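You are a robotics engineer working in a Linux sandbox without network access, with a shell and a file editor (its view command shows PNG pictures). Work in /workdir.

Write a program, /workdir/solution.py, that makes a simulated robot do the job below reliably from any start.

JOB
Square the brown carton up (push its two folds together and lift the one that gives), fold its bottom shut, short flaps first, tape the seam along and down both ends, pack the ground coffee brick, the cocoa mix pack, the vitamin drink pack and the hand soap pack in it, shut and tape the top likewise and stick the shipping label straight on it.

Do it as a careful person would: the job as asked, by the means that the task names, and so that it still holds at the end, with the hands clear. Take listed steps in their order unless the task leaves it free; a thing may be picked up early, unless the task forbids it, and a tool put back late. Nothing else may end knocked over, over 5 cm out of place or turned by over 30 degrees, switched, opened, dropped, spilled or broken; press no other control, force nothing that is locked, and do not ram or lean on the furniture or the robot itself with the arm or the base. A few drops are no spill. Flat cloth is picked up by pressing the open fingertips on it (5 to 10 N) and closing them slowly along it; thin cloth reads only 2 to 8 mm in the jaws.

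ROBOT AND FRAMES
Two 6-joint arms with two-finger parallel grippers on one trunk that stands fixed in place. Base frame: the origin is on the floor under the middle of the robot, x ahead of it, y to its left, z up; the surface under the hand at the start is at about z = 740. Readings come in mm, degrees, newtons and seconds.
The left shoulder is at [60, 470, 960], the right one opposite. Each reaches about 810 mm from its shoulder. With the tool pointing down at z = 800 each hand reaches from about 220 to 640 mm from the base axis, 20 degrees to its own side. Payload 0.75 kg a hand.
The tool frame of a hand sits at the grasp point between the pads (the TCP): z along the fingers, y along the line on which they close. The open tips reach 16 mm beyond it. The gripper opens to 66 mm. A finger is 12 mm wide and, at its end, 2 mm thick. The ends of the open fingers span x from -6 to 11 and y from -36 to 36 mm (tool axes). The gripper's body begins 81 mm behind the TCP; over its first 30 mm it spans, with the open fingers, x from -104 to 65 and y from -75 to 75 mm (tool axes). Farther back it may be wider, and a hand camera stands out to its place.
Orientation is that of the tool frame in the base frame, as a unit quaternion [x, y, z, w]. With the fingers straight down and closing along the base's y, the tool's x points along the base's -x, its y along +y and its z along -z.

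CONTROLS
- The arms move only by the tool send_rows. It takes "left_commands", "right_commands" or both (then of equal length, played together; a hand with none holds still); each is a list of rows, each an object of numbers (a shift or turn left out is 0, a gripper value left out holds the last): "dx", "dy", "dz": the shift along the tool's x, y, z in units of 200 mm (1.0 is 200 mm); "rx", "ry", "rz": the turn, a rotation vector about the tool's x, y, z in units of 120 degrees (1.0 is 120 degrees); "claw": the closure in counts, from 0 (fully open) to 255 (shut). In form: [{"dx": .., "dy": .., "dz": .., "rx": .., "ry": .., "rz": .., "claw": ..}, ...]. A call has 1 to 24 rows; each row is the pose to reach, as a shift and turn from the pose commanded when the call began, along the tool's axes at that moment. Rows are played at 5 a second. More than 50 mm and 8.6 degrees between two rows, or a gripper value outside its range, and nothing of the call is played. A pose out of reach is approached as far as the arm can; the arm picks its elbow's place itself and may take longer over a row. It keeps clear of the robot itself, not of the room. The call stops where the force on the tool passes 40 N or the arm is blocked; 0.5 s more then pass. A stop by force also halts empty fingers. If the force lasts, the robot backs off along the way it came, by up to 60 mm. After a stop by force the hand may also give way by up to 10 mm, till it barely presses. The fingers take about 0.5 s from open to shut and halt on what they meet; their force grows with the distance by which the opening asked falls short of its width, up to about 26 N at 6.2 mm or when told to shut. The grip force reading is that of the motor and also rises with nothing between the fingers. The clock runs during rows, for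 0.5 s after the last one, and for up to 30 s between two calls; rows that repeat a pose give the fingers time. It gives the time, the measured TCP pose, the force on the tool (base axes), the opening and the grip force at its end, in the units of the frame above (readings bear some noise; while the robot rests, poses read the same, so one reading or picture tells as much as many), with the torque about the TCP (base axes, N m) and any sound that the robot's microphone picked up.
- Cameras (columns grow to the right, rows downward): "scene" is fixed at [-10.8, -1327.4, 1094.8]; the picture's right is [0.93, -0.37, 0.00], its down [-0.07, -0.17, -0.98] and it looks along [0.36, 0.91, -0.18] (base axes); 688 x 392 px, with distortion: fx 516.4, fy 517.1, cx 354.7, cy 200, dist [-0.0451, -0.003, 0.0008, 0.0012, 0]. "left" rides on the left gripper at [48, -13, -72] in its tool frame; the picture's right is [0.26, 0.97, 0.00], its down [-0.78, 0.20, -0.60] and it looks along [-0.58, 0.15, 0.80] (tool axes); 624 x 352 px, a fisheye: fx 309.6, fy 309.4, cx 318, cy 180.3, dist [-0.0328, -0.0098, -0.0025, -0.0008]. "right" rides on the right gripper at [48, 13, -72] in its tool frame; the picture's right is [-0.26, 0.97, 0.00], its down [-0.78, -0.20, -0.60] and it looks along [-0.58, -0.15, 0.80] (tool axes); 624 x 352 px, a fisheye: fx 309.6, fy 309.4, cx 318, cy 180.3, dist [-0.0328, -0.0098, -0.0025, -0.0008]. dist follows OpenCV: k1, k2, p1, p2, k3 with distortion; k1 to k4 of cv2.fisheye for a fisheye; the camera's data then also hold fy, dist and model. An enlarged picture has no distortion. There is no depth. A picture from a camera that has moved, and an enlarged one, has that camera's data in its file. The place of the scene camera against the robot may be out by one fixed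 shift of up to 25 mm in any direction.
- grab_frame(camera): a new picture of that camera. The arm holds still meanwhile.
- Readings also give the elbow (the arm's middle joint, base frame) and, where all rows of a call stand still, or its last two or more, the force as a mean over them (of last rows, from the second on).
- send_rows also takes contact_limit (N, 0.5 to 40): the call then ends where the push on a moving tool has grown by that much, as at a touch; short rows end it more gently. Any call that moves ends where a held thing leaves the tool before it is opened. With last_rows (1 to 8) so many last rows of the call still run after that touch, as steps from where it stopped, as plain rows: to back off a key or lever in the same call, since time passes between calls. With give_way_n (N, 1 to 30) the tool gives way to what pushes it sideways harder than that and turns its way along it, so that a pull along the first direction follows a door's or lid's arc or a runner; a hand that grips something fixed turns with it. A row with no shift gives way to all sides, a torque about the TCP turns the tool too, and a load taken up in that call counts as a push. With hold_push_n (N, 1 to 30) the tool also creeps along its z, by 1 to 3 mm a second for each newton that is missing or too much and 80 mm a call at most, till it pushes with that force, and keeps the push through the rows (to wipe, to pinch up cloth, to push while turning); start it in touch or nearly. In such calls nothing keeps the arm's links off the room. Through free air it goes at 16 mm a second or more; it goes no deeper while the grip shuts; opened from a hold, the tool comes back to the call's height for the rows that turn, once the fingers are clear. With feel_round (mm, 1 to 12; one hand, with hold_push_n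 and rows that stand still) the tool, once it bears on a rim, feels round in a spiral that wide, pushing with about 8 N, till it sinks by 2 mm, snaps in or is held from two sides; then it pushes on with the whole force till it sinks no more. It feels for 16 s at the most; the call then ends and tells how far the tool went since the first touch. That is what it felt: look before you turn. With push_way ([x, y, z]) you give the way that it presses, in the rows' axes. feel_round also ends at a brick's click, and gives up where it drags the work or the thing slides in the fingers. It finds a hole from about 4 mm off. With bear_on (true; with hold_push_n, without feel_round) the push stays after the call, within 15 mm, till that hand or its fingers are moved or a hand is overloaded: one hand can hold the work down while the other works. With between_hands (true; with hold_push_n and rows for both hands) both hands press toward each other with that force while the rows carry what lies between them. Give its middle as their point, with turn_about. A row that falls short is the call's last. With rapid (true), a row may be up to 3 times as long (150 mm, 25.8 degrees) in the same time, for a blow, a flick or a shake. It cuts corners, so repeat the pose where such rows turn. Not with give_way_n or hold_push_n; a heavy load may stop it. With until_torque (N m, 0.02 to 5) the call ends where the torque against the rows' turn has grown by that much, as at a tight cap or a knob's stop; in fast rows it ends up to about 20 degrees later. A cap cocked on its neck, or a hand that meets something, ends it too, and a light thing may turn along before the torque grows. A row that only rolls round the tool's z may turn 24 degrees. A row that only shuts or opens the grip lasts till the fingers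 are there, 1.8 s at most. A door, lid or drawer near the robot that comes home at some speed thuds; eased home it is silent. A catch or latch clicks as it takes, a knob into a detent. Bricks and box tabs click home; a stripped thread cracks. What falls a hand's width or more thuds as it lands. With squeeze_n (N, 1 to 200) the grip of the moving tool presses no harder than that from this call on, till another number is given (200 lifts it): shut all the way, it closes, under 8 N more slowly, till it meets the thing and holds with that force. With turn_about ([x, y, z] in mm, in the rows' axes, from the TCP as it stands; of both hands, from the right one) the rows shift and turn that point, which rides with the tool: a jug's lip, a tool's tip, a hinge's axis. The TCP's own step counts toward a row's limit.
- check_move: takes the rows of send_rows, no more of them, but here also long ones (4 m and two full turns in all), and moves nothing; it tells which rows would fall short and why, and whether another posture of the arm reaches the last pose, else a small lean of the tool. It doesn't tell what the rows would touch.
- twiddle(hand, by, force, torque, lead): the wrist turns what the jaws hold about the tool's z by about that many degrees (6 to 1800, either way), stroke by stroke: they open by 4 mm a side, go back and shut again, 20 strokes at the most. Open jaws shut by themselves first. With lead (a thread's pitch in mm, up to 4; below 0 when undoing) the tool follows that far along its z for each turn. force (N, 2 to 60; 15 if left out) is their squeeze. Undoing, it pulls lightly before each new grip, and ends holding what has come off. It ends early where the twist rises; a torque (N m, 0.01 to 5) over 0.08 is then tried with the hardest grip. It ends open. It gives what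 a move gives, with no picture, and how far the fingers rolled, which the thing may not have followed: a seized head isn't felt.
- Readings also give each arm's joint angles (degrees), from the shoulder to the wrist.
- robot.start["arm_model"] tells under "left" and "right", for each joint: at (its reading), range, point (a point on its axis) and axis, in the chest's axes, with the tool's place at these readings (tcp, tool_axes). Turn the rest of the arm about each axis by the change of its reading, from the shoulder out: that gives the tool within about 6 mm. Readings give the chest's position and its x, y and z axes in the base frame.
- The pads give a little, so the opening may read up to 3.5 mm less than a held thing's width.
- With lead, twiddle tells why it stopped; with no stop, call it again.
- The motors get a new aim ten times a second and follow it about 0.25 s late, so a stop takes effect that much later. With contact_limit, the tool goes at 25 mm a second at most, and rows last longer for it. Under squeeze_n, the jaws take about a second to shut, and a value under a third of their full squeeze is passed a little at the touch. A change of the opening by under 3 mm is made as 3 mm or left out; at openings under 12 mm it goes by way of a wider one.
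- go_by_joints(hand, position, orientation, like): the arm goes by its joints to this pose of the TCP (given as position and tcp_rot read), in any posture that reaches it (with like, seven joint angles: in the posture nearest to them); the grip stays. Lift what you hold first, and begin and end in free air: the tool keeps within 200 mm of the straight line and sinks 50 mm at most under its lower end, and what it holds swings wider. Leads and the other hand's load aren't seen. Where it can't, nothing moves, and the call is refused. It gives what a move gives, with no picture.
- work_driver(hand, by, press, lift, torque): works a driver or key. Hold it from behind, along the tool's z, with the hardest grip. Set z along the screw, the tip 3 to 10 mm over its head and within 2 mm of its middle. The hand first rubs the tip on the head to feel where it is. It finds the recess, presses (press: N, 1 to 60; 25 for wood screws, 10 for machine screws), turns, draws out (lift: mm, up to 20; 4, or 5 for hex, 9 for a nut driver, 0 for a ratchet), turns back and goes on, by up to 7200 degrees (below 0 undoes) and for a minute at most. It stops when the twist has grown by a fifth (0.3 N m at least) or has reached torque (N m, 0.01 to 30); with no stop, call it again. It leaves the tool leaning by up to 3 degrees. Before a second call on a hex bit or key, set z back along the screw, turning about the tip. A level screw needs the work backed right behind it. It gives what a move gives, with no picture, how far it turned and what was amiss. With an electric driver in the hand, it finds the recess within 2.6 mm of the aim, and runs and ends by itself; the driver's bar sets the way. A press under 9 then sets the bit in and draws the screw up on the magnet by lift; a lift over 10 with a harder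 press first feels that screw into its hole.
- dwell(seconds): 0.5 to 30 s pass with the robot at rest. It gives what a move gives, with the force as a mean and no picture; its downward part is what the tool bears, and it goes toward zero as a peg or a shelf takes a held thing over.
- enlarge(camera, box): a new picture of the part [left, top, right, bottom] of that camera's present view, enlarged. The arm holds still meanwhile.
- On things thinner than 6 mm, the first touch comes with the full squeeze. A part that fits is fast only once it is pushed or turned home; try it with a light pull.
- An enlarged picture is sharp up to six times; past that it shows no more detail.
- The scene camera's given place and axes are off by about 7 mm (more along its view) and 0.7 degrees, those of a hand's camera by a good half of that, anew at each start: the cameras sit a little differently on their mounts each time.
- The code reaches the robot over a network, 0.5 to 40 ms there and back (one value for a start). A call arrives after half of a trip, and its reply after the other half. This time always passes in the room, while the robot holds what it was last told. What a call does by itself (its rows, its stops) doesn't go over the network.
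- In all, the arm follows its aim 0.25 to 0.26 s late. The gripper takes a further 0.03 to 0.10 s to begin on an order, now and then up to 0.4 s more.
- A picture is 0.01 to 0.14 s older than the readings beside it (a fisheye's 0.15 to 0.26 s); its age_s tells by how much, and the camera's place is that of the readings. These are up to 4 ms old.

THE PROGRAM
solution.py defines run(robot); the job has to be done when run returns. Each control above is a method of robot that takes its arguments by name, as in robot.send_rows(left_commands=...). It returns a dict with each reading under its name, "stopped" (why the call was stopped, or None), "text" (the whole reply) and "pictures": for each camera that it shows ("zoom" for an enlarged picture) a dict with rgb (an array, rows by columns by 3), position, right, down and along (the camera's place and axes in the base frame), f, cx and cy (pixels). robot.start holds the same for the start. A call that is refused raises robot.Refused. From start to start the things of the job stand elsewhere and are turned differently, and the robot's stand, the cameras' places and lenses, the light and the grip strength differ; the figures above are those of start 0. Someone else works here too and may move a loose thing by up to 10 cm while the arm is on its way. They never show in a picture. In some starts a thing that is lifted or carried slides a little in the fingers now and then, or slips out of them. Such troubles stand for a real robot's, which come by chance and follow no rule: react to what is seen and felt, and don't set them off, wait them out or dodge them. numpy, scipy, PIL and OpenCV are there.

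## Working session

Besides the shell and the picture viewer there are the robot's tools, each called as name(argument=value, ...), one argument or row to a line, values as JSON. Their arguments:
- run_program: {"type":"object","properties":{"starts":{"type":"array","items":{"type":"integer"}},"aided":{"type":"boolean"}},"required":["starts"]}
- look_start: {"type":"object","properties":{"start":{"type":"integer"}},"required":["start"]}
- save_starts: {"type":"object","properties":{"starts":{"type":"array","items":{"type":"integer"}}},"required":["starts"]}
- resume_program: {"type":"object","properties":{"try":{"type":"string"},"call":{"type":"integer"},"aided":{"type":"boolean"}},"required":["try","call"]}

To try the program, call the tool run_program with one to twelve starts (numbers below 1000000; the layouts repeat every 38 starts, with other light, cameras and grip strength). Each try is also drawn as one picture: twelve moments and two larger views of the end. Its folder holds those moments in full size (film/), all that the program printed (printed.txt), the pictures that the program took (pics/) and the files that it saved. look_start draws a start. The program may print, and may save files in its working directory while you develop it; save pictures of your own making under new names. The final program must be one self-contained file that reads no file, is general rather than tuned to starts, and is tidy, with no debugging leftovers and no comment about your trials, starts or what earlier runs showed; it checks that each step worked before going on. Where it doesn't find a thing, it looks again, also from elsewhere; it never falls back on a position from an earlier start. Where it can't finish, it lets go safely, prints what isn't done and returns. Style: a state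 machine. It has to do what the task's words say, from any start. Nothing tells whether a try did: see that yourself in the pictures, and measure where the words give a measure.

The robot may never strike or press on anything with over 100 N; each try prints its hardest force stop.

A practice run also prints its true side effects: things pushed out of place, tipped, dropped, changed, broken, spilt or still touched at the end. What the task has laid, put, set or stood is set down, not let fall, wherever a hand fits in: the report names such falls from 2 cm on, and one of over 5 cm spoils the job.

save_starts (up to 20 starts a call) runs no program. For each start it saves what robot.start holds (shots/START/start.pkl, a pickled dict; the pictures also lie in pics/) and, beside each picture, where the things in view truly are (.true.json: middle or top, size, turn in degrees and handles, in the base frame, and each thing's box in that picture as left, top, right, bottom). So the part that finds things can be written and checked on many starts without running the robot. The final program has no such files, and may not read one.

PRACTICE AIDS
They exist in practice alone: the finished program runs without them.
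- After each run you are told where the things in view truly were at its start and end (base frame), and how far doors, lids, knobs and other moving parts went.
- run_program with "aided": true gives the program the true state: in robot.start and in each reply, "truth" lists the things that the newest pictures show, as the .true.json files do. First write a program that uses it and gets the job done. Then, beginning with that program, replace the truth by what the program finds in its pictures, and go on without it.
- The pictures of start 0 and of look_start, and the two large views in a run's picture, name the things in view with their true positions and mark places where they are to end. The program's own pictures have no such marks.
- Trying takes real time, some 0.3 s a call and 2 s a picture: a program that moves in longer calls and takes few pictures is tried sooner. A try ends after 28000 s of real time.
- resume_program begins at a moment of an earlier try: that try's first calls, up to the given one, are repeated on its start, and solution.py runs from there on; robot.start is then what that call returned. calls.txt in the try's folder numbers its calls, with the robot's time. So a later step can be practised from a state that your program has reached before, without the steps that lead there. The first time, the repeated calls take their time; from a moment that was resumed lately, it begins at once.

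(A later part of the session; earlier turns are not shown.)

View /workdir/pics/proof.png

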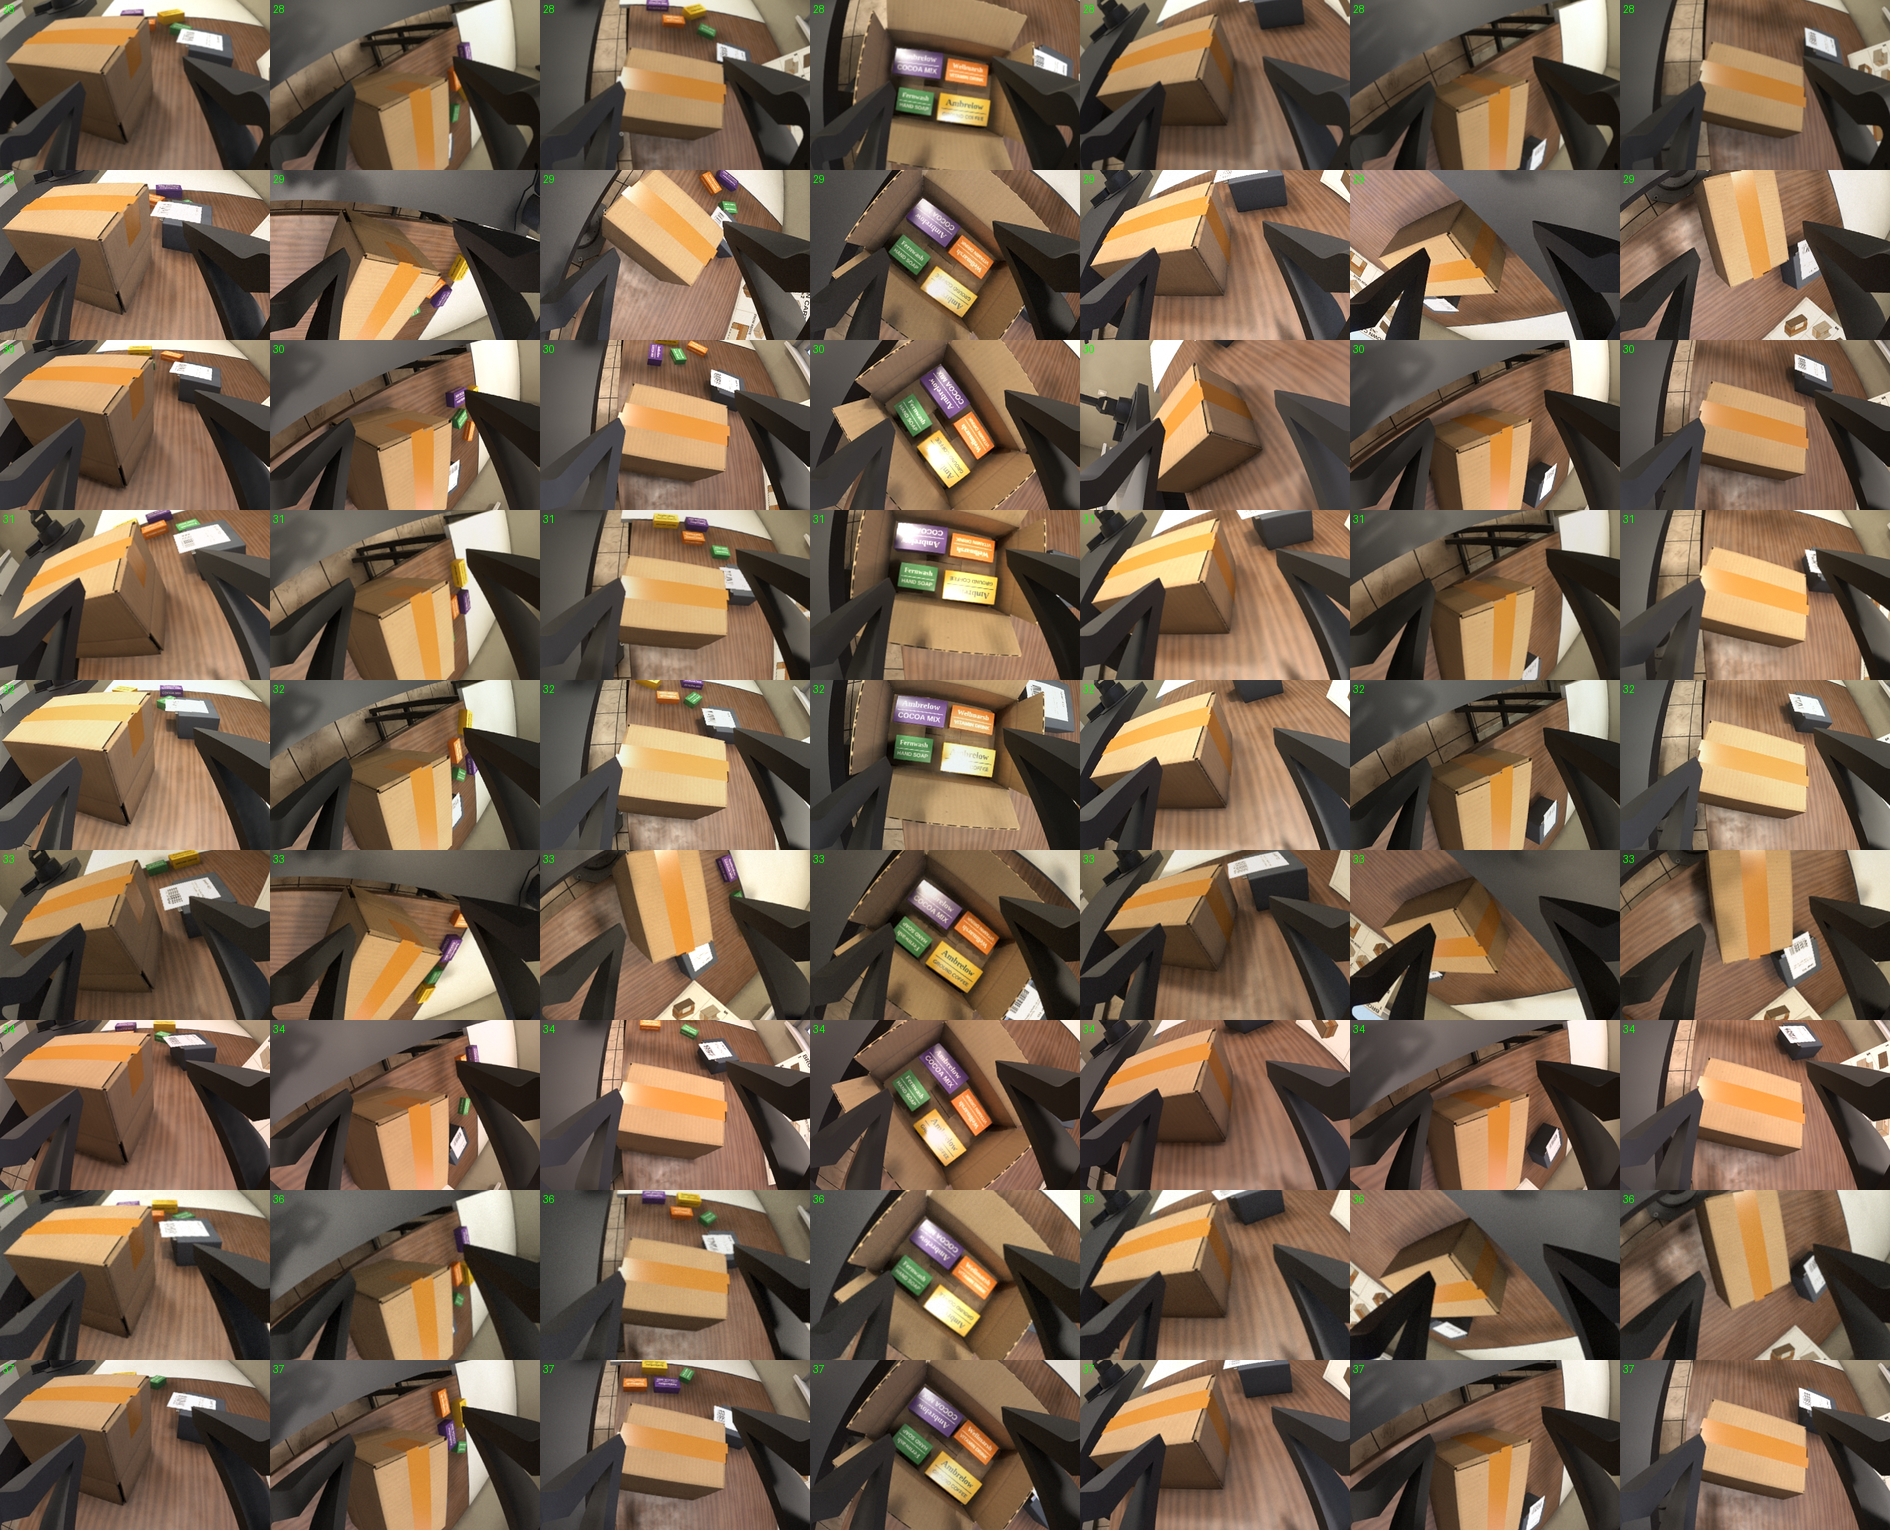

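```bash
cd /workdir && cat src/g_plan.py
```

```text
# ---------------------------------------------------------------------------------------------
# Where on the table each piece of work is done
# ---------------------------------------------------------------------------------------------

def squaring_ways(carton):
    return [(LEFT, fixed_fold_stop(carton, wall)) for wall in (2, 83)] + \
           [(RIGHT, rising_fold_push(carton, wall)) for wall in (2, 60, 100, 135)]


def closing_ways(carton):
    ways = [(side, long_flap_pinch(carton, side, angle)) for side in SIDES for angle in (0, -75)]
    ways += [(RIGHT, backed(short_flap_pinch(carton, flap, 0), 45)) for flap in (Carton.FAR, Carton.NEAR)]
    ways += [(side, long_flap_push(carton, side, 90)) for side in SIDES]
    ways += [(LEFT, short_flaps_hold(carton)[0]), (LEFT, seam_span(carton, 3)), (LEFT, side_hold(carton, 3))]
    return ways + [(RIGHT, gun_at(carton, *place) @ GUN_GRIP) for place in ((165, 5, 85), TAPE_WAY[-1])]


def footprint(carton, margin=0):
    """A box round a lying carton's outline or a standing carton's walls."""
    x = (-110, 260) if carton.lies() else span(228)
    y = span(254 if carton.lies() else 158)
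    return box(carton.frame(), (x[0] - margin, x[1] + margin), (y[0] - margin, y[1] + margin), (0, 60))


class Planner(Workplace):
    """Chooses the spots for the work, and where the packs wait meanwhile."""

    def __init__(self, robot):
        super().__init__(robot)
        self.squaring_spot = self.closing_spot = self.packing_spot = self.gun_place = None

    def fixtures(self):
        return FURNITURE[1:] + self.leaflet + self.feeder.boxes() + self.gun.boxes()

    def awkwardness(self, ways, shapes, room=30):
        """By how many mm the hands have to stretch, and they or the carton's shapes come too near to the fixtures."""
        fixtures, hand = self.fixtures(), skin(hand_boxes(np.eye(4), SHUT), 45)
        stretch = sum(np.interp(reach(side, M), (545, 572, 700), (0, 27, 900)) for side, M in ways)
        cramp = sum(np.interp(clearance(at(M, hand), fixtures, 20), (-30, 8, 20), (500, 24, 0)) for _, M in ways)
        crowding = sum(max(0, room - clearance(skin([shape], 30), fixtures, room)) for shape in shapes)
        return stretch + cramp + 3 * crowding

    def overhang(self, carton, margin):
        return max(0, self.near_edge + margin - skin([footprint(carton)], 500)[:, 0].min())

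    def choose_spots(self):
        def best(cost, preferred, xs, ys, yaws):
            return min((vec(*spot) for spot in itertools.product(range(*xs, 15), range(*ys, 15), yaws)),
                       key=lambda spot: cost(spot) + 0.15 * norm((spot - preferred) * (1, 1, 3)))

        def for_squaring(spot):
            carton = self.carton.moved(spot, "flat")
            leaning = box(carton.frame(), (-190, -110), span(254), (45, 110))
            return self.awkwardness(squaring_ways(carton), [footprint(carton), leaning]) + self.overhang(carton, -50)

        def for_closing(spot):
            tall, low = (self.carton.moved(spot, stance, 90, [0] * 4) for stance in ("upturned", "upright"))
            roller = box(low.frame(), (110, 160), span(60), (30, 100))
            clamps = [(side, half_turn_way(tall, side)[i]) for side in SIDES for i in (2, -3)]
            return self.awkwardness(closing_ways(tall) + closing_ways(low) + clamps, [footprint(low), roller]) / 2 + \
                3 * self.overhang(low, -28) + 2 * max(0, PLATFORM[0] + 75 - at(low.frame(), -114 * X)[0])

        def for_packing(spot):
            carton = self.carton.moved(spot, "upright", 90, [0] * 4)
            ways = [(LEFT, M) for pack in self.packs for M in packing_way(carton, pack, pack_grip(pack, 0, 18, 0))[::3]]
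            ways += [(side, long_flap_pinch(carton, side, -75)) for side in SIDES]
            return self.awkwardness(ways, [footprint(carton)]) / 2 + 3 * self.overhang(carton, -25) + \
                max(0, spot[1] + 380 - self.left_edge)

        self.packing_spot = best(for_packing, (335, 0, -20), (305, 410), (-30, 90), (-40, -25, -10))
        self.squaring_spot = best(for_squaring, (370, -125, -90), (305, 410), (-170, -90), (-100, -90, -80))
        self.closing_spot = best(for_closing, (375, -65, -18), (330, 410), (-140, -40), (-32, -25, -18, -11))

    def landing(self):
        """The tube as it is to stand after its quarter turn: near the closing spot, with room for slanting walls."""
        def cost(carton):
            ways = [(side, long_flap_pinch(carton, side)) for side in SIDES]
            return self.awkwardness(ways, carton.boxes()[2::3], 40) + 3 * self.overhang(carton, -30) + \
                0.2 * norm(carton.values[:3] - self.closing_spot)

        steps = itertools.product((-30, -15, 0, 15), (-30, -15, 0), (0, 10, 20))
        return min((self.carton.moved(self.closing_spot + step, "upturned", 75, [0] * 4) for step in steps), key=cost)

    def turning_spot(self):
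        """Where the carton is rolled over: near where it stands, with room round it."""
        def cost(carton):
            clamps = [(side, half_turn_way(carton, side)[i]) for side in SIDES for i in (2, -3)]
            return self.awkwardness(clamps, [footprint(carton)], 35) + 3 * self.overhang(carton, -15) + \
                0.2 * norm(carton.values[:3] - self.carton.values[:3])

        steps = itertools.product((-45, -30, -15, 0, 15), (-30, -15, 0, 15, 30), [0])
        return min((self.carton.moved(self.carton.values[:3] + step) for step in steps), key=cost).values[:3]

    def slide_plan(self):
        """The flat carton's stages: as it lies, shifted to where there is room, turned there, at the squaring spot."""
        carton, goal, fixtures = self.carton, self.carton.moved(self.squaring_spot), self.fixtures()[1:]
        here, yaw = carton.middle(), carton.values[2]
        outline = skin([box(np.eye(4), (-110, 260), span(254), (5, 5))], 25)
        outline = outline[(np.abs(outline[:, :2] - (75, 0)) > (180, 120)).any(1)]

        def room(*stages):
            points = np.concatenate([at(M, outline) for M in dense([stage.frame() for stage in stages], 40, 8)])
            return clearance(points, fixtures, 24)

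        turn = wrap(goal.values[2] - yaw)
        if abs(turn) < 4 or abs(turn) < 10 and room(carton.centred(goal.middle(), yaw)) > min(room(goal), 24) - 8:
            turn, goal = 0, carton.centred(goal.middle(), yaw)

        def plan(middle):
            return [carton, carton.centred(middle, yaw), carton.centred(middle, yaw + turn), goal]

        def cost(middle):
            stages = plan(middle)
            turning = [carton.centred(middle, yaw + angle) for angle in np.linspace(0, turn, 2 + int(abs(turn) / 25))]
            presses = [(side, top_press(side, at(stage.frame(), point), 32)) for stage in turning[::len(turning) - 1]
                       for side, point in turning_points(stages[1], stages[2]).items()]
            lacks = (min(room(carton), 24) - room(*stages[:2]), 24 - room(*turning),
                     min(room(goal), 24) - room(*stages[2:]))
            effort = self.awkwardness(presses, []) / 2 + 12 * (norm(middle - here) > 1) if turn else 0
            return 4 * np.maximum(lacks, 0).sum() + effort + \
                0.05 * norm(middle - goal.middle()) + max(0, self.near_edge + 80 - middle[0])

        middles = [vec(x, y, TABLE) for x in range(290, 450, 20) for y in range(-330, -140, 20)]
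        return plan(min([here, goal.middle()] + middles, key=cost))

    def work_zones(self):
        """Boxes in which no pack may lie."""
        stages = [stage.frame() for stage in self.slide_plan()]
        zones = [footprint(self.carton.moved((*M[:2, 3], yaw_of(M))), 22) for M in dense(stages, 50, 15)[1:]]
        M = flat_pose(*self.squaring_spot)
        zones += [box(M, (-185, -110), span(290), (0, 60)), box(M, (-300, -110), span(110), (0, 60))]
        zones += [box(flat_pose(*self.closing_spot), span(110), (0, 255), (0, 60))]
        return zones + [footprint(self.carton.moved(spot, "upright"), 75)
                        for spot in (self.closing_spot, self.packing_spot)]

    def gaps(self, pack, spots, *groups):
        """How far the pack would lie, at each spot, from each group of boxes and from the table's edges."""
        outline = skin(pack.boxes(vec(0, 0, 0)), 35)
        outline = outline[outline[:, 2] == outline[:, 2].max()]
        turned = {yaw: outline @ rot(Z, yaw).T for yaw in set(spots[:, 2])}
        points = np.array([turned[yaw] + (x, y, 0) for x, y, yaw in spots])
        edges = np.minimum(points[..., 0].min(1) - self.near_edge, self.left_edge - points[..., 1].max(1))
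        return [np.min([distances(points, *b).min(1) for b in boxes], 0) for boxes in groups] + [edges]

    def neighbours(self, pack):
        return [b for thing in self.packs + [self.carton] if thing is not pack for b in thing.boxes()]

    def spot_costs(self, pack, spots):
        """How bad the spots are for a pack that the left hand is to take later."""
        neighbours, fixtures, edges = self.gaps(pack, spots, self.neighbours(pack), self.fixtures())
        stretch = np.linalg.norm(spots[:, :2] - SHOULDER[LEFT][:2], axis=1)
        lacks = np.array([22 - edges, 26 - neighbours, 60 - fixtures, stretch - 520, 260 - stretch])
        return np.where((edges > 2) & (neighbours > 10), (4, 3, 2, 1, 1) @ np.maximum(lacks, 0), math.inf)

    def parking_places(self, pack):
        """Places (x, y, yaw) outside of the work zones, the best first."""
        spots = np.array(list(itertools.product(np.arange(self.near_edge + 35, 690, 15.0),
                                                np.arange(60, self.left_edge - 30, 15.0), range(0, 180, 30))))
        room = self.gaps(pack, spots, self.work_zones())[0]
        costs = self.spot_costs(pack, spots) - 0.3 * np.minimum(room, 110) + 20 * np.maximum(-room, 0)
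        return [spots[i] for i in np.argsort(costs)[:25] if costs[i] < math.inf]

    def pose_cost(self, side, M, opening, *ignored):
        """How awkward it is for a hand to come down to this pose; infinite where it cannot."""
        found = self.rig[side].posture_for([backed(M, 50), M]) if reach(side, M) < 585 else None
        if not found:
            return math.inf
        hand, obstacles = skin(hand_boxes(np.eye(4), opening), 12), self.obstacles(*ignored)[1:]
        room = min(clearance(at(backed(M, back), hand), obstacles, 25) + back / 10 for back in (0, 25, 50))
        return found[0] + 4 * (25 - room) if room > 2 else math.inf

    def grip_cost(self, pack, spot, grip):
        return self.pose_cost(LEFT, pack.frame(spot) @ grip, pack.opening, pack)

    def next_to_park(self, waiting):
        """The pack, grip and place for the handiest move out of the work zones; None if there is none."""
        takes = [(self.grip_cost(pack, pack.values, grip) + abs(lean) + abs(offset), pack, grip)
                 for pack in waiting for flip in (0, 180) for lean in (0, 18, -18, 30, -35) for offset in (0, 14, -14)
                 for grip in [pack_grip(pack, flip, lean, offset)]]
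        places = {}
        for cost, pack, grip in sorted(takes, key=lambda take: take[0])[:12]:
            if cost < math.inf:
                if pack not in places:
                    places[pack] = self.parking_places(pack)
                puts = [(self.grip_cost(pack, spot, grip) + 4 * rank, spot)
                        for rank, place in enumerate(places[pack]) for spot in (place, place + (0, 0, 180))]
                cost, spot = min(puts, key=lambda put: put[0], default=(math.inf, None))
                if cost < math.inf:
                    return pack, grip, spot
        return None

    def packing_grip(self, pack):
        """The handiest grip on a pack of those with which the hand fits into the carton; None if there is none."""
        takes = [(self.grip_cost(pack, pack.values, grip) + 10 * rank, grip)
                 for rank, (lean, offset) in enumerate(((15, -4), (22, 4), (6, -16), (-3, -26)))
                 for grip in (pack_grip(pack, flip, lean, offset) for flip in (0, 180))]
        cost, grip = min(takes, key=lambda take: take[0])
        return grip if cost < math.inf else None

    def gun_grip(self, place):
        """The grip on the gun at a place. Where the wrist would come near its limit, the jaws are set askew."""
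        def cost(twist):
            M = place @ askew(twist)
            found = self.rig[RIGHT].posture_for([backed(M, 50), M, reachable(RIGHT, shift(M, Gun.hover * Z))])
            return found[0] + 7 * abs(twist) if found else math.inf

        def askew(twist):
            return about(GUN_GRIP, GUN_GRIP[:3, 3], Z, twist)

        return askew(min((0, 8, -8, 16, -16), key=cost))

    def carrying_grip(self):
        """A grip by which the fallen gun can be taken as it lies, and put down at its place."""
        takes = []
        for rank, (facing, lean) in enumerate(((1, 30), (1, 12), (-1, 0), (1, -5), (-1, -12))):
            grip = pose(GUN_GRIP[:3, 3], leant(-X, lean, facing * X))
            costs = [self.pose_cost(RIGHT, M @ grip, Gun.opening, self.gun) for M in (self.gun.frame(), self.gun_place)]
            takes.append((sum(costs) + 60 * rank, grip))
        cost, grip = min(takes, key=lambda take: take[0])
        if cost == math.inf:
            raise NoWay("the tape gun cannot be taken as it lies")
        return grip

    def nudge_plan(self, pack):
        """The hand and way that slide a pack, by its top, to where the left hand can take it better."""
        steps = np.array([length * rot(Z, angle)[:, 0] for angle in range(0, 360, 20) for length in (45, 80, 115, 150)])
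        costs = self.spot_costs(pack, pack.values + steps) + 0.2 * np.linalg.norm(steps, axis=1)
        for share in (0.25, 0.5, 0.75):
            room = self.gaps(pack, pack.values + share * steps, self.neighbours(pack) + self.fixtures())[0]
            costs[room < 6] = math.inf
        for i in np.argsort(costs)[:12]:
            point, options = at(pack.frame(), pack.size[2] * Z) - 8 * unit(steps[i]), []
            for side, lean, azimuth in itertools.product(SIDES, (15, 35), (0, -50, 50, -100, 100)):
                M = top_press(side, point, lean, azimuth)
                way = [M, shift(M, steps[i])]
                options.append((sum(self.pose_cost(side, M, SHUT, pack) for M in way), side, way))
            cost, side, way = min(options, key=lambda option: option[0])
            if cost + costs[i] < math.inf:
                return side, way
        raise Trouble(f"no hand can get at the {pack.name}")

    def peeling_grip(self):
        """The grip on the label with which the left hand can both peel it off and stick it on."""
        def cost(twist):
            ways = peeling_way(self.feeder, label_grip(twist)), sticking_way(self.carton, label_grip(twist))
            return sum((self.rig[LEFT].posture_for(way) or [1e4])[0] for way in ways) + 3 * abs(twist)

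        return label_grip(min((0, -12, -24, -36, 12), key=cost))

    def labelling_spot(self):
        """The nearest spot for the shut carton at which it is out of the left hand's way to the label."""
        here, grip = self.carton.values[:3], self.peeling_grip()
        hand = np.concatenate([at(M, skin(hand_boxes(np.eye(4), 40), 25)) for M in peeling_way(self.feeder, grip)[:3]])

        def cost(step):
            carton = self.carton.moved(here + step)
            walls = box(carton.frame(), span(228), span(158), (0, 106))
            ways = [(LEFT, M) for M in sticking_way(carton, grip)[::4]]
            return self.awkwardness(ways, [walls], 20) + 3 * self.overhang(carton, -25) + \
                6 * (22 - clearance(hand, [walls], 22)) + 0.1 * norm(step) + 25 * step.any()

        return here + min((vec(x, y, 0) for x in range(-45, 46, 15) for y in range(-195, 46, 15)), key=cost)
```

```bash
cd /workdir && cat src/i_job.py
```

```text
# ---------------------------------------------------------------------------------------------
# The state machine
# ---------------------------------------------------------------------------------------------

class State(Enum):
    LOOK_ROUND = auto()
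    MAKE_ROOM = auto()
    SLIDE_CARTON = auto()
    SQUARE_UP = auto()
    CHECK_SQUARE = auto()
    STAND_UP = auto()
    SPREAD_FLAPS = auto()
    FOLD_SHORT_FLAPS = auto()
    FOLD_LONG_FLAPS = auto()
    FETCH_GUN = auto()
    TAPE_SEAM = auto()
    PUT_GUN_BACK = auto()
    CHECK_TAPE = auto()
    TURN_OVER = auto()
    CHECK_TURN = auto()
    CHECK_PACKS = auto()
    FETCH_PACK = auto()
    STOW_PACK = auto()
    CLEAR_WAY = auto()
    FETCH_LABEL = auto()
    STICK_LABEL = auto()
    PRESS_LABEL = auto()
    RECOVER = auto()
    GIVE_UP = auto()
    DONE = auto()


# Where the job is taken up again after trouble, if not in the state that had it.
FALLBACK = {State.SQUARE_UP: State.CHECK_SQUARE, State.STAND_UP: State.CHECK_SQUARE,
            State.FOLD_LONG_FLAPS: State.FOLD_SHORT_FLAPS, State.FETCH_GUN: State.PUT_GUN_BACK,
            State.TAPE_SEAM: State.PUT_GUN_BACK, State.TURN_OVER: State.CHECK_TURN,
            State.FETCH_PACK: State.CHECK_PACKS, State.STOW_PACK: State.CHECK_PACKS, State.FETCH_LABEL: State.CLEAR_WAY}
FAULTS = Trouble, ValueError, LookupError, ArithmeticError
MOST_TROUBLES, MOST_VISITS, MOST_TAPE_PASSES = 5, 30, 4
END_UP = {"upturned": "bottom", "upright": "top"}


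class Job(Worker):
    """Each state has a method of its name, which returns the next state."""

    def __init__(self, robot):
        super().__init__(robot)
        self.state = self.resume = State.LOOK_ROUND
        self.visits, self.troubles, self.passes = Counter(), Counter(), Counter()
        self.undone = ["squaring the carton up", "taping the bottom",
                       *(f"packing the {pack.name}" for pack in self.packs), "taping the top", "sticking the label on"]

    def run(self):
        while self.state is not State.DONE:
            self.visits[self.state] += 1
            try:
                if self.visits[self.state] > MOST_VISITS:
                    self.state = State.GIVE_UP
                self.state = self.step()
            except FAULTS as trouble:
                print(f"{self.state.name}: {trouble}")
                if not isinstance(trouble, Trouble): import traceback; print(traceback.format_exc()) #DEV
                self.troubles[self.state] += 1
                if self.state is not State.RECOVER:
                    self.resume = FALLBACK.get(self.state, self.state)
                self.state = State.RECOVER if self.troubles[self.state] < MOST_TROUBLES else State.GIVE_UP
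        if self.passes and not (self.gun.sure and self.gun_in_place()):
            self.undone.append("putting the tape gun back")
        print("Not done: " + ", ".join(self.undone) if self.undone else "The job is done.")

    def step(self):
        return getattr(self, self.state.name.lower())()

    def tick_off(self, task):
        self.undone = [other_task for other_task in self.undone if other_task != task]

    def note_gun_place(self):
        """The gun is to go back to where it lies now, in line with the jaws that take it."""
        self.gun_place = self.gun.frame() @ self.gun_grip(self.gun.frame()) @ inv(GUN_GRIP)

    def gun_in_place(self):
        return np.less(gap_between(self.gun.frame(), self.gun_place), (25, 12)).all()

    def recover(self):
        for side in (RIGHT, LEFT):
            self.free_hand(side)
        for side in SIDES:
            self.rig.wake(side)
        held = self.rig[LEFT].held
        if held and held.thing in self.packs:
            self.set_down(held.thing, held.thing.frame())
        self.rest(*(side for side in SIDES if not self.rig[side].held))
        return self.resume

    def give_up(self):
        for side in (RIGHT, LEFT):
            with contextlib.suppress(*FAULTS):
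                self.free_hand(side)
                held = self.rig[side].held
                if held and held.thing is self.gun:
                    self.put_gun_down()
                elif held and held.thing in self.packs:
                    self.set_down(held.thing, held.thing.frame())
                self.rest(side)
        return State.DONE

    def look_round(self):
        for side in SIDES:
            self.rig.wake(side)
        self.survey()
        self.note_gun_place()
        self.choose_spots()
        self.rest(RIGHT)
        return State.MAKE_ROOM

    def make_room(self):
        """Parks the packs that lie where the carton is to be worked on."""
        for pack in self.packs:
            if not pack.sure:
                self.locate(pack, LEFT)
        zones = self.work_zones()
        waiting = [pack for pack in self.packs if pack.moves < 1 and clearance(skin(pack.boxes(), 15), zones) < -6]
        if not waiting:
            self.rest(LEFT)
            return State.SLIDE_CARTON
        pack, grip, spot = self.next_to_park(waiting) or (waiting[0], None, None)
        if grip is None:
            self.nudge(pack)
        elif self.take(pack, grip):
            self.set_down(pack, pack.frame(spot))
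            pack.moves += 1
        return State.MAKE_ROOM

    def slide_carton(self):
        """Slides the flat carton to the squaring spot: one hand shifts it, two hands turn it."""
        carton = self.carton
        self.locate(carton, RIGHT)
        _, shifted, turned, goal = self.slide_plan()
        turn, far = wrap(turned.values[2] - carton.values[2]), norm(shifted.middle() - carton.middle()) > 30
        if abs(turn) < 1 and norm(goal.middle() - carton.middle()) < 12:
            return State.SQUARE_UP
        if abs(turn) < 1 or far:
            stages, points = [carton, shifted, goal if abs(turn) < 1 else shifted], {RIGHT: vec(10, 0, 8)}
        else:
            angles = np.linspace(0, np.clip(turn, -65, 65), 6)[1:]
            stages = [carton] + [carton.centred(shifted.middle(), carton.values[2] + angle) for angle in angles]
            points = turning_points(carton, stages[-1])
        self.drag({side: drag_ways(side, [at(stage.frame(), point) for stage in stages])
                   for side, point in points.items()}, 8)
        carton.values = stages[-1].values
        self.rest(LEFT)
        return State.SLIDE_CARTON

    def square_up(self):
        carton = self.carton
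        wall = 2 if carton.stance == "flat" else carton.values[Carton.WALL]
        self.meet_folds(wall, (0, -1, 1)[(self.visits[self.state] - 1) % 3])
        self.push_open(wall)
        self.lean_over()
        return State.CHECK_SQUARE

    def check_square(self):
        carton = self.carton
        spot = carton.values[:3] if carton.lies() else self.squaring_spot
        self.inspect(*(carton.moved(spot, stance, wall, [0] * 4)
                       for stance, wall in (("tube", 84), ("tube", 55), ("tube", 28), ("flat", 2))))
        if carton.stance == "flat":
            return State.SLIDE_CARTON
        if carton.lies() and carton.values[Carton.WALL] < 68:
            return State.SQUARE_UP
        self.tick_off("squaring the carton up")
        return State.STAND_UP if carton.lies() else State.SPREAD_FLAPS

    def stand_up(self):
        self.quarter_turn()
        return State.CHECK_SQUARE

    def spread_flaps(self):
        """Draws the standing carton to where it is to be packed or shut, and spreads its long flaps."""
        self.inspect()
        packing = self.carton.stance == "upright" and not all(pack.packed() for pack in self.packs)
        self.spread_at(self.packing_spot if packing else self.closing_spot)
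        self.rest(LEFT)
        return State.CHECK_PACKS if packing else State.FOLD_SHORT_FLAPS

    def fold_short_flaps(self):
        carton = self.carton
        self.inspect(*(carton.moved(carton.values[:3], flaps=(70, 70, *long_flaps))
                       for long_flaps in ((-32, -32), (-32, 48), (48, 48)) if carton.values[Carton.RIGHT_FLAP] > 0))
        raised = [flap for flap in (Carton.FAR, Carton.NEAR) if carton.values[flap] < 50]
        displaced = norm(carton.values[:2] - self.closing_spot[:2]) > 30 or abs(carton.values[Carton.WALL] - 90) > 8
        long_angles = carton.values[Carton.LEFT_FLAP:]
        if displaced and min(long_angles) < 0 or raised and max(long_angles) > 0:
            return State.SPREAD_FLAPS
        if not raised:
            return State.FOLD_LONG_FLAPS
        self.fold_short(raised[0])
        return State.FOLD_SHORT_FLAPS

    def fold_long_flaps(self):
        carton = self.carton
        self.rest(RIGHT)
        shorts_free = carton.values[Carton.LEFT_FLAP] < 20
        if shorts_free:
            self.hold_shorts()
        self.fold_long(RIGHT)
        if shorts_free:
            self.withdraw([LEFT], 90, 15)
        self.fold_long(LEFT)
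        self.leave_flap(LEFT)
        carton.values[Carton.LEFT_FLAP] = 50
        self.span_seam()
        self.leave_flap(RIGHT)
        return State.FETCH_GUN

    def fetch_gun(self):
        self.inspect()
        self.locate(self.gun, RIGHT)
        if self.gun.stance != "lying":
            return State.PUT_GUN_BACK
        if not self.gun_in_place():
            self.note_gun_place()
        self.take_gun()
        if self.rig[RIGHT].held and not self.gun_sits_well():
            self.set_down(self.gun, self.gun_place)
        return State.TAPE_SEAM if self.rig[RIGHT].held else State.FETCH_GUN

    def tape_seam(self):
        self.passes[self.carton.stance] += 1
        self.tape_far_end()
        self.tape_near_end()
        self.rest(LEFT)
        return State.PUT_GUN_BACK

    def put_gun_back(self):
        """Brings the gun to its place, also one that has slipped out. The job goes on without one that is lost."""
        if self.rig[RIGHT].held:
            self.put_gun_down()
        try:
            self.locate(self.gun, RIGHT)
        except Lost as lost:
            print(lost)
            return State.CHECK_TAPE
        hopeless = self.troubles[self.state] == MOST_TROUBLES - 1 or self.visits[self.state] > MOST_VISITS - 8
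        if self.gun_in_place() or hopeless:
            return State.CHECK_TAPE
        self.retrieve_gun()
        return State.PUT_GUN_BACK

    def check_tape(self):
        """Goes on if the tape is whole. If not, the seam is taped again."""
        carton = self.carton
        self.inspect(carton.moved(carton.values[:3], flaps=(80, 80, 48, 48)))
        if max(carton.values[Carton.LEFT_FLAP:]) < 75:
            return State.FOLD_LONG_FLAPS
        carton.values[Carton.FAR:] = 90
        gaps = self.tape_gaps()
        if not gaps:
            self.tick_off(f"taping the {END_UP[carton.stance]}")
        elif self.passes[carton.stance] < MOST_TAPE_PASSES:
            print("The tape has a gap at the " + " and the ".join(gaps))
            self.rest(RIGHT)
            self.span_seam()
            return State.FETCH_GUN
        return State.TURN_OVER if carton.stance == "upturned" else State.CLEAR_WAY

    def turn_over(self):
        self.half_turn()
        self.rest(LEFT)
        return State.CHECK_TURN

    def check_turn(self):
        carton = self.carton
        self.inspect(*(carton.moved(carton.values[:3], stance, flaps=[angle] * 4)
                       for stance, angle in (("upright", 0), ("upturned", 90)) if stance != carton.stance))
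        return State.SPREAD_FLAPS if carton.stance == "upright" else State.TURN_OVER

    def check_packs(self):
        self.inspect()
        self.look_inside()
        self.rest(RIGHT)
        for pack in self.packs:
            if pack.packed():
                self.tick_off(f"packing the {pack.name}")
        displaced = norm(self.carton.values[:2] - self.packing_spot[:2]) > 35
        return State.SPREAD_FLAPS if displaced or all(pack.packed() for pack in self.packs) else State.FETCH_PACK

    def fetch_pack(self):
        pack = next(pack for pack in self.packs if not pack.packed())
        if not pack.sure:
            self.locate(pack, LEFT)
        grip = self.packing_grip(pack)
        if grip is None:
            self.nudge(pack)
            self.rest(LEFT)
            return State.CHECK_PACKS
        return State.STOW_PACK if self.take(pack, grip) else State.FETCH_PACK

    def stow_pack(self):
        self.inspect()
        self.rest(RIGHT)
        self.stow(self.rig[LEFT].held.thing)
        self.rest(LEFT)
        return State.CHECK_PACKS

    def clear_way(self):
        """Draws the carton aside if it stands in the left hand's way to the label."""
        carton = self.carton
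        self.inspect()
        self.rest(RIGHT)
        self.locate(self.feeder, LEFT)
        spot = self.labelling_spot()
        if norm(spot - carton.values[:3]) < 1 or self.visits[self.state] > 3:
            return State.FETCH_LABEL
        self.rest(LEFT)
        way = [top_press(RIGHT, at(stage.mouth(), 2 * Z), 10) for stage in (carton, carton.moved(spot))]
        self.drag({RIGHT: [way]}, 12)
        carton.values[:3] = spot
        return State.CLEAR_WAY

    def fetch_label(self):
        self.peel_label()
        return State.STICK_LABEL

    def stick_label(self):
        arm = self.rig[LEFT]
        if not arm.held:
            return State.PRESS_LABEL
        self.approach(LEFT, [sticking_way(self.carton, inv(arm.held.taken))], step=24)
        self.rig.settle(LEFT)
        for height in (230, 300):
            self.gaze(RIGHT, arm.held.landmarks(), [vec(x, y, height) for x in (0, 50, 100) for y in (-40, -90)])
            arm.held.values[:] = 0
            if self.measure(arm.held, self.look(RIGHT), (20, 12, 7, 4, 3)) > FITS:
                self.lay_label()
                self.rest(LEFT)
                return State.PRESS_LABEL
        arm.held, self.feeder.has_label = None, True
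        self.rest(LEFT)
        return State.CLEAR_WAY

    def press_label(self):
        """Presses the label on all over, and checks that it lies straight."""
        carton = self.carton
        self.dab_label([(along, across) for along in (38, 0, -38) for across in (-20, 20)], 8)
        self.withdraw([RIGHT], 0, 40)
        self.inspect()
        label = Label(carton.label_place())
        self.gaze(RIGHT, label.landmarks(), [vec(x, y, 260) for x in (0, -50, 50) for y in (-40, -90)])
        found = self.measure(label, self.look(RIGHT), (20, 12, 7, 4, 3)) > FITS
        if found and np.less(gap_between(label.frame(), carton.label_place()), (15, 5)).all():
            self.tick_off("sticking the label on")
        self.rest(RIGHT)
        return State.DONE


def run(robot):
    Job(robot).run()
```

View /workdir/runs/143_start35/film.png

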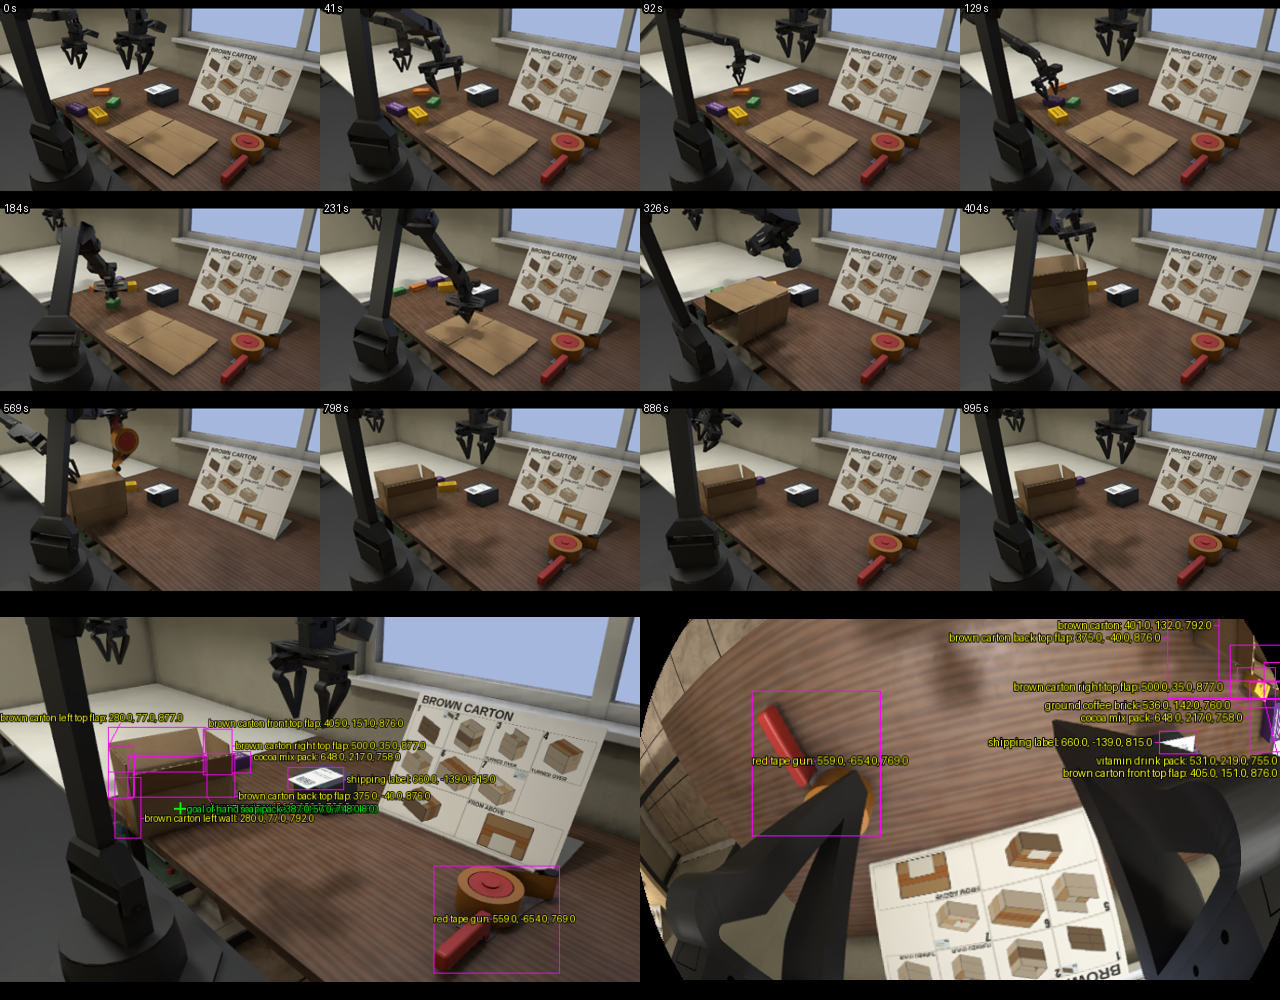

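```bash
cd /workdir && cat src/h_skills.py | sed -n 1,60p; grep -n "def " src/h_skills.py src/f_job.py src/e_ways.py
```

```text
# ---------------------------------------------------------------------------------------------
# Handling
# ---------------------------------------------------------------------------------------------

class Worker(Planner):
    """The pieces of handwork that the job is made of."""

    def withdraw(self, sides, back=25, up=30, step=15):
        """Takes hands off what they touch."""
        for side in sides:
            self.rig[side].exert()
        goals = {side: reachable(side, shift(backed(self.rig[side].goal(), back), up * Z)) for side in sides}
        self.rig.move(goals, step)

    def free_hand(self, side):
        """After trouble: takes a hand out of the work. It keeps only a pack, the gun or the label."""
        arm = self.rig[side]
        held = arm.held
        arm.exert()
        if held and arm.width < held.thing.grasp[0]:
            held.release()
        elif held and held.thing is self.carton:
            self.rig.move({side: shift(arm.goal(), (TABLE - skin(held.boxes(), 500)[:, 2].min()) * Z)}, 10)
            held.release()
        if not arm.held:
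            self.rig.grip(side, arm.width + 20, 3, squeeze_n=FULL_SQUEEZE)
        room = clearance(skin(arm.boxes()), self.obstacles()[1:] + self.rig[other(side)].boxes())
        if room < 40 or arm.goal()[2, 3] < TABLE + 80:
            self.withdraw([side], *((0, 110) if arm.held else (55, 30)), step=10)

    def drag(self, options, force):
        """Presses the shut fingers on something and slides it along, each hand by the handiest of its ways."""
        rig = self.rig
        ways = {side: self.approach(side, [[shift(way[0], 25 * Z)] + way for way in options[side]], SHUT)[1:]
                for side in options}
        rig.settle(*ways)
        rig.move({side: way[0] for side, way in ways.items()}, 9)
        for side in ways:
            rig[side].exert(-force * Z, EDGE)
        rig.stay(ways)
        rig.move({side: way[1:] for side, way in ways.items()}, 13)
        self.withdraw(ways, 0, 35)

    def nudge(self, pack):
        pack.sure = False
        side, way = self.nudge_plan(pack)
        self.rest(other(side))
        self.drag({side: [way]}, 6)
        pack.values[:2] += (way[1] - way[0])[:2, 3]
        if side == RIGHT:
            self.rest(RIGHT)

    def take(self, thing, grip):
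        """Picks a pack or the gun up. Returns False if it no longer lies where it was seen."""
        rig, side, last = self.rig, thing.hand, thing.values.copy()
        self.approach(side, [[backed(thing.frame() @ grip, 50), thing.frame() @ grip]], thing.opening)
        thing.sure = False
        if self.measure(thing, self.look(side), (14, 8, 4, 3)) < FITS or norm(thing.values - last) > 12:
src/h_skills.py:10:    def withdraw(self, sides, back=25, up=30, step=15):
src/h_skills.py:17:    def free_hand(self, side):
src/h_skills.py:33:    def drag(self, options, force):
src/h_skills.py:46:    def nudge(self, pack):
src/h_skills.py:55:    def take(self, thing, grip):
src/h_skills.py:77:    def take_gun(self):
src/h_skills.py:84:    def gun_sits_well(self):
src/h_skills.py:94:    def retrieve_gun(self):
src/h_skills.py:111:    def hook_gun(self):
src/h_skills.py:119:    def topple_gun(self):
src/h_skills.py:125:    def hang_gun(self):
src/h_skills.py:141:    def put_gun_down(self):
src/h_skills.py:156:    def check_hold(self):
src/h_skills.py:163:    def set_down(self, thing, M):
src/h_skills.py:179:    def meet_folds(self, wall, higher):
src/h_skills.py:184:        def hands(gap, height=0.0):
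src/h_skills.py:208:    def push_open(self, first):
src/h_skills.py:212:        def squeeze(wall, share=1.0):
src/h_skills.py:217:        def apart():
src/h_skills.py:220:        def go(*walls, step=7):
src/h_skills.py:236:    def lean_over(self):
src/h_skills.py:251:    def pinch(self, poses):
src/h_skills.py:259:    def quarter_turn(self):
src/h_skills.py:283:    def spread_at(self, spot):
src/h_skills.py:304:    def fold_short(self, flap):
src/h_skills.py:325:    def fold_long(self, side):
src/h_skills.py:341:    def hold_shorts(self):
src/h_skills.py:350:    def span_seam(self):
src/h_skills.py:362:    def leave_flap(self, side):
src/h_skills.py:367:    def roll(self, push, *places, step=8):
src/h_skills.py:373:    def aim_gun(self, place):
src/h_skills.py:391:    def tape_far_end(self):
src/h_skills.py:416:    def note_roller_on_top(self):
src/h_skills.py:421:    def land_gun(self, along, tilt):
src/h_skills.py:430:    def tape_near_end(self):
src/h_skills.py:450:    def rub_near_wall(self, tilt):
src/h_skills.py:471:    def half_turn(self):
src/h_skills.py:478:        def go(first, last, step):
src/h_skills.py:495:    def stow(self, pack):
src/h_skills.py:518:    def peel_label(self):
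src/h_skills.py:531:    def lay_label(self):
src/h_skills.py:549:    def dab_label(self, points, force):
src/f_job.py:28:    def __init__(self, robot):
src/f_job.py:38:    def things(self):
src/f_job.py:41:    def obstacles(self, *ignored):
src/f_job.py:46:    def approach(self, side, ways, opening=None, step=36):
src/f_job.py:62:    def rest(self, *sides):
src/f_job.py:67:    def gaze(self, side, points, offsets):
src/f_job.py:82:    def look(self, *sides):
src/f_job.py:86:    def measure(self, thing, views, radii=(12, 7, 4, 3), **options):
src/f_job.py:93:    def measure_carton(self, carton, views):
src/f_job.py:103:    def locate(self, thing, side):
src/f_job.py:122:    def recognise(self, thing, view, area):
src/f_job.py:132:    def inspect(self, *guesses):
src/f_job.py:154:    def tape_gaps(self):
src/f_job.py:176:    def look_inside(self):
src/f_job.py:190:    def backdrop(self):
src/f_job.py:193:    def learn_colours(self, views, carton=None):
src/f_job.py:199:    def survey(self):
src/e_ways.py:11:def toward_shoulder(side, point):
src/e_ways.py:15:def reachable(side, M):
src/e_ways.py:20:def pack_grip(pack, flip, lean, offset):
src/e_ways.py:25:def top_press(side, point, lean, azimuth=0):
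src/e_ways.py:31:def drag_ways(side, points):
src/e_ways.py:36:def turning_points(first, last):
src/e_ways.py:43:def fixed_fold_stop(carton, wall, gap=0):
src/e_ways.py:50:def rising_fold_push(carton, wall, gap=0):
src/e_ways.py:58:def flap_pinch(carton, flap, angle, jaws, point, R):
src/e_ways.py:63:def quarter_turn_way(carton, standing, lean, rise):
src/e_ways.py:82:def long_flap_pinch(carton, side, angle=None):
src/e_ways.py:90:def short_flap_pinch(carton, flap, angle):
src/e_ways.py:95:def short_flap_press(carton, flap, angle, lean, opening):
src/e_ways.py:103:def short_flaps_hold(carton):
src/e_ways.py:110:def long_flap_push(carton, side, angle):
src/e_ways.py:116:def seam_span(carton, height):
src/e_ways.py:121:def side_hold(carton, height):
src/e_ways.py:133:def gun_at(carton, along, height, tilt):
src/e_ways.py:138:def tail_grip(place, facing, raised, lean, lift=0):
src/e_ways.py:148:def hanging_way(place, facing, lean, last_lean):
src/e_ways.py:154:def laying_way(place, facing):
src/e_ways.py:161:def half_turn_way(carton, side):
src/e_ways.py:168:    def clamp(roll, lift, gap=0):
src/e_ways.py:179:def packing_way(carton, pack, grip):
src/e_ways.py:187:    def hand(aside, height, roll):
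src/e_ways.py:195:def label_grip(twist):
src/e_ways.py:200:def label_way(place, stages):
src/e_ways.py:205:def peeling_way(feeder, grip):
src/e_ways.py:211:def sticking_way(carton, grip):
src/e_ways.py:217:def label_press(place, along, across):
```

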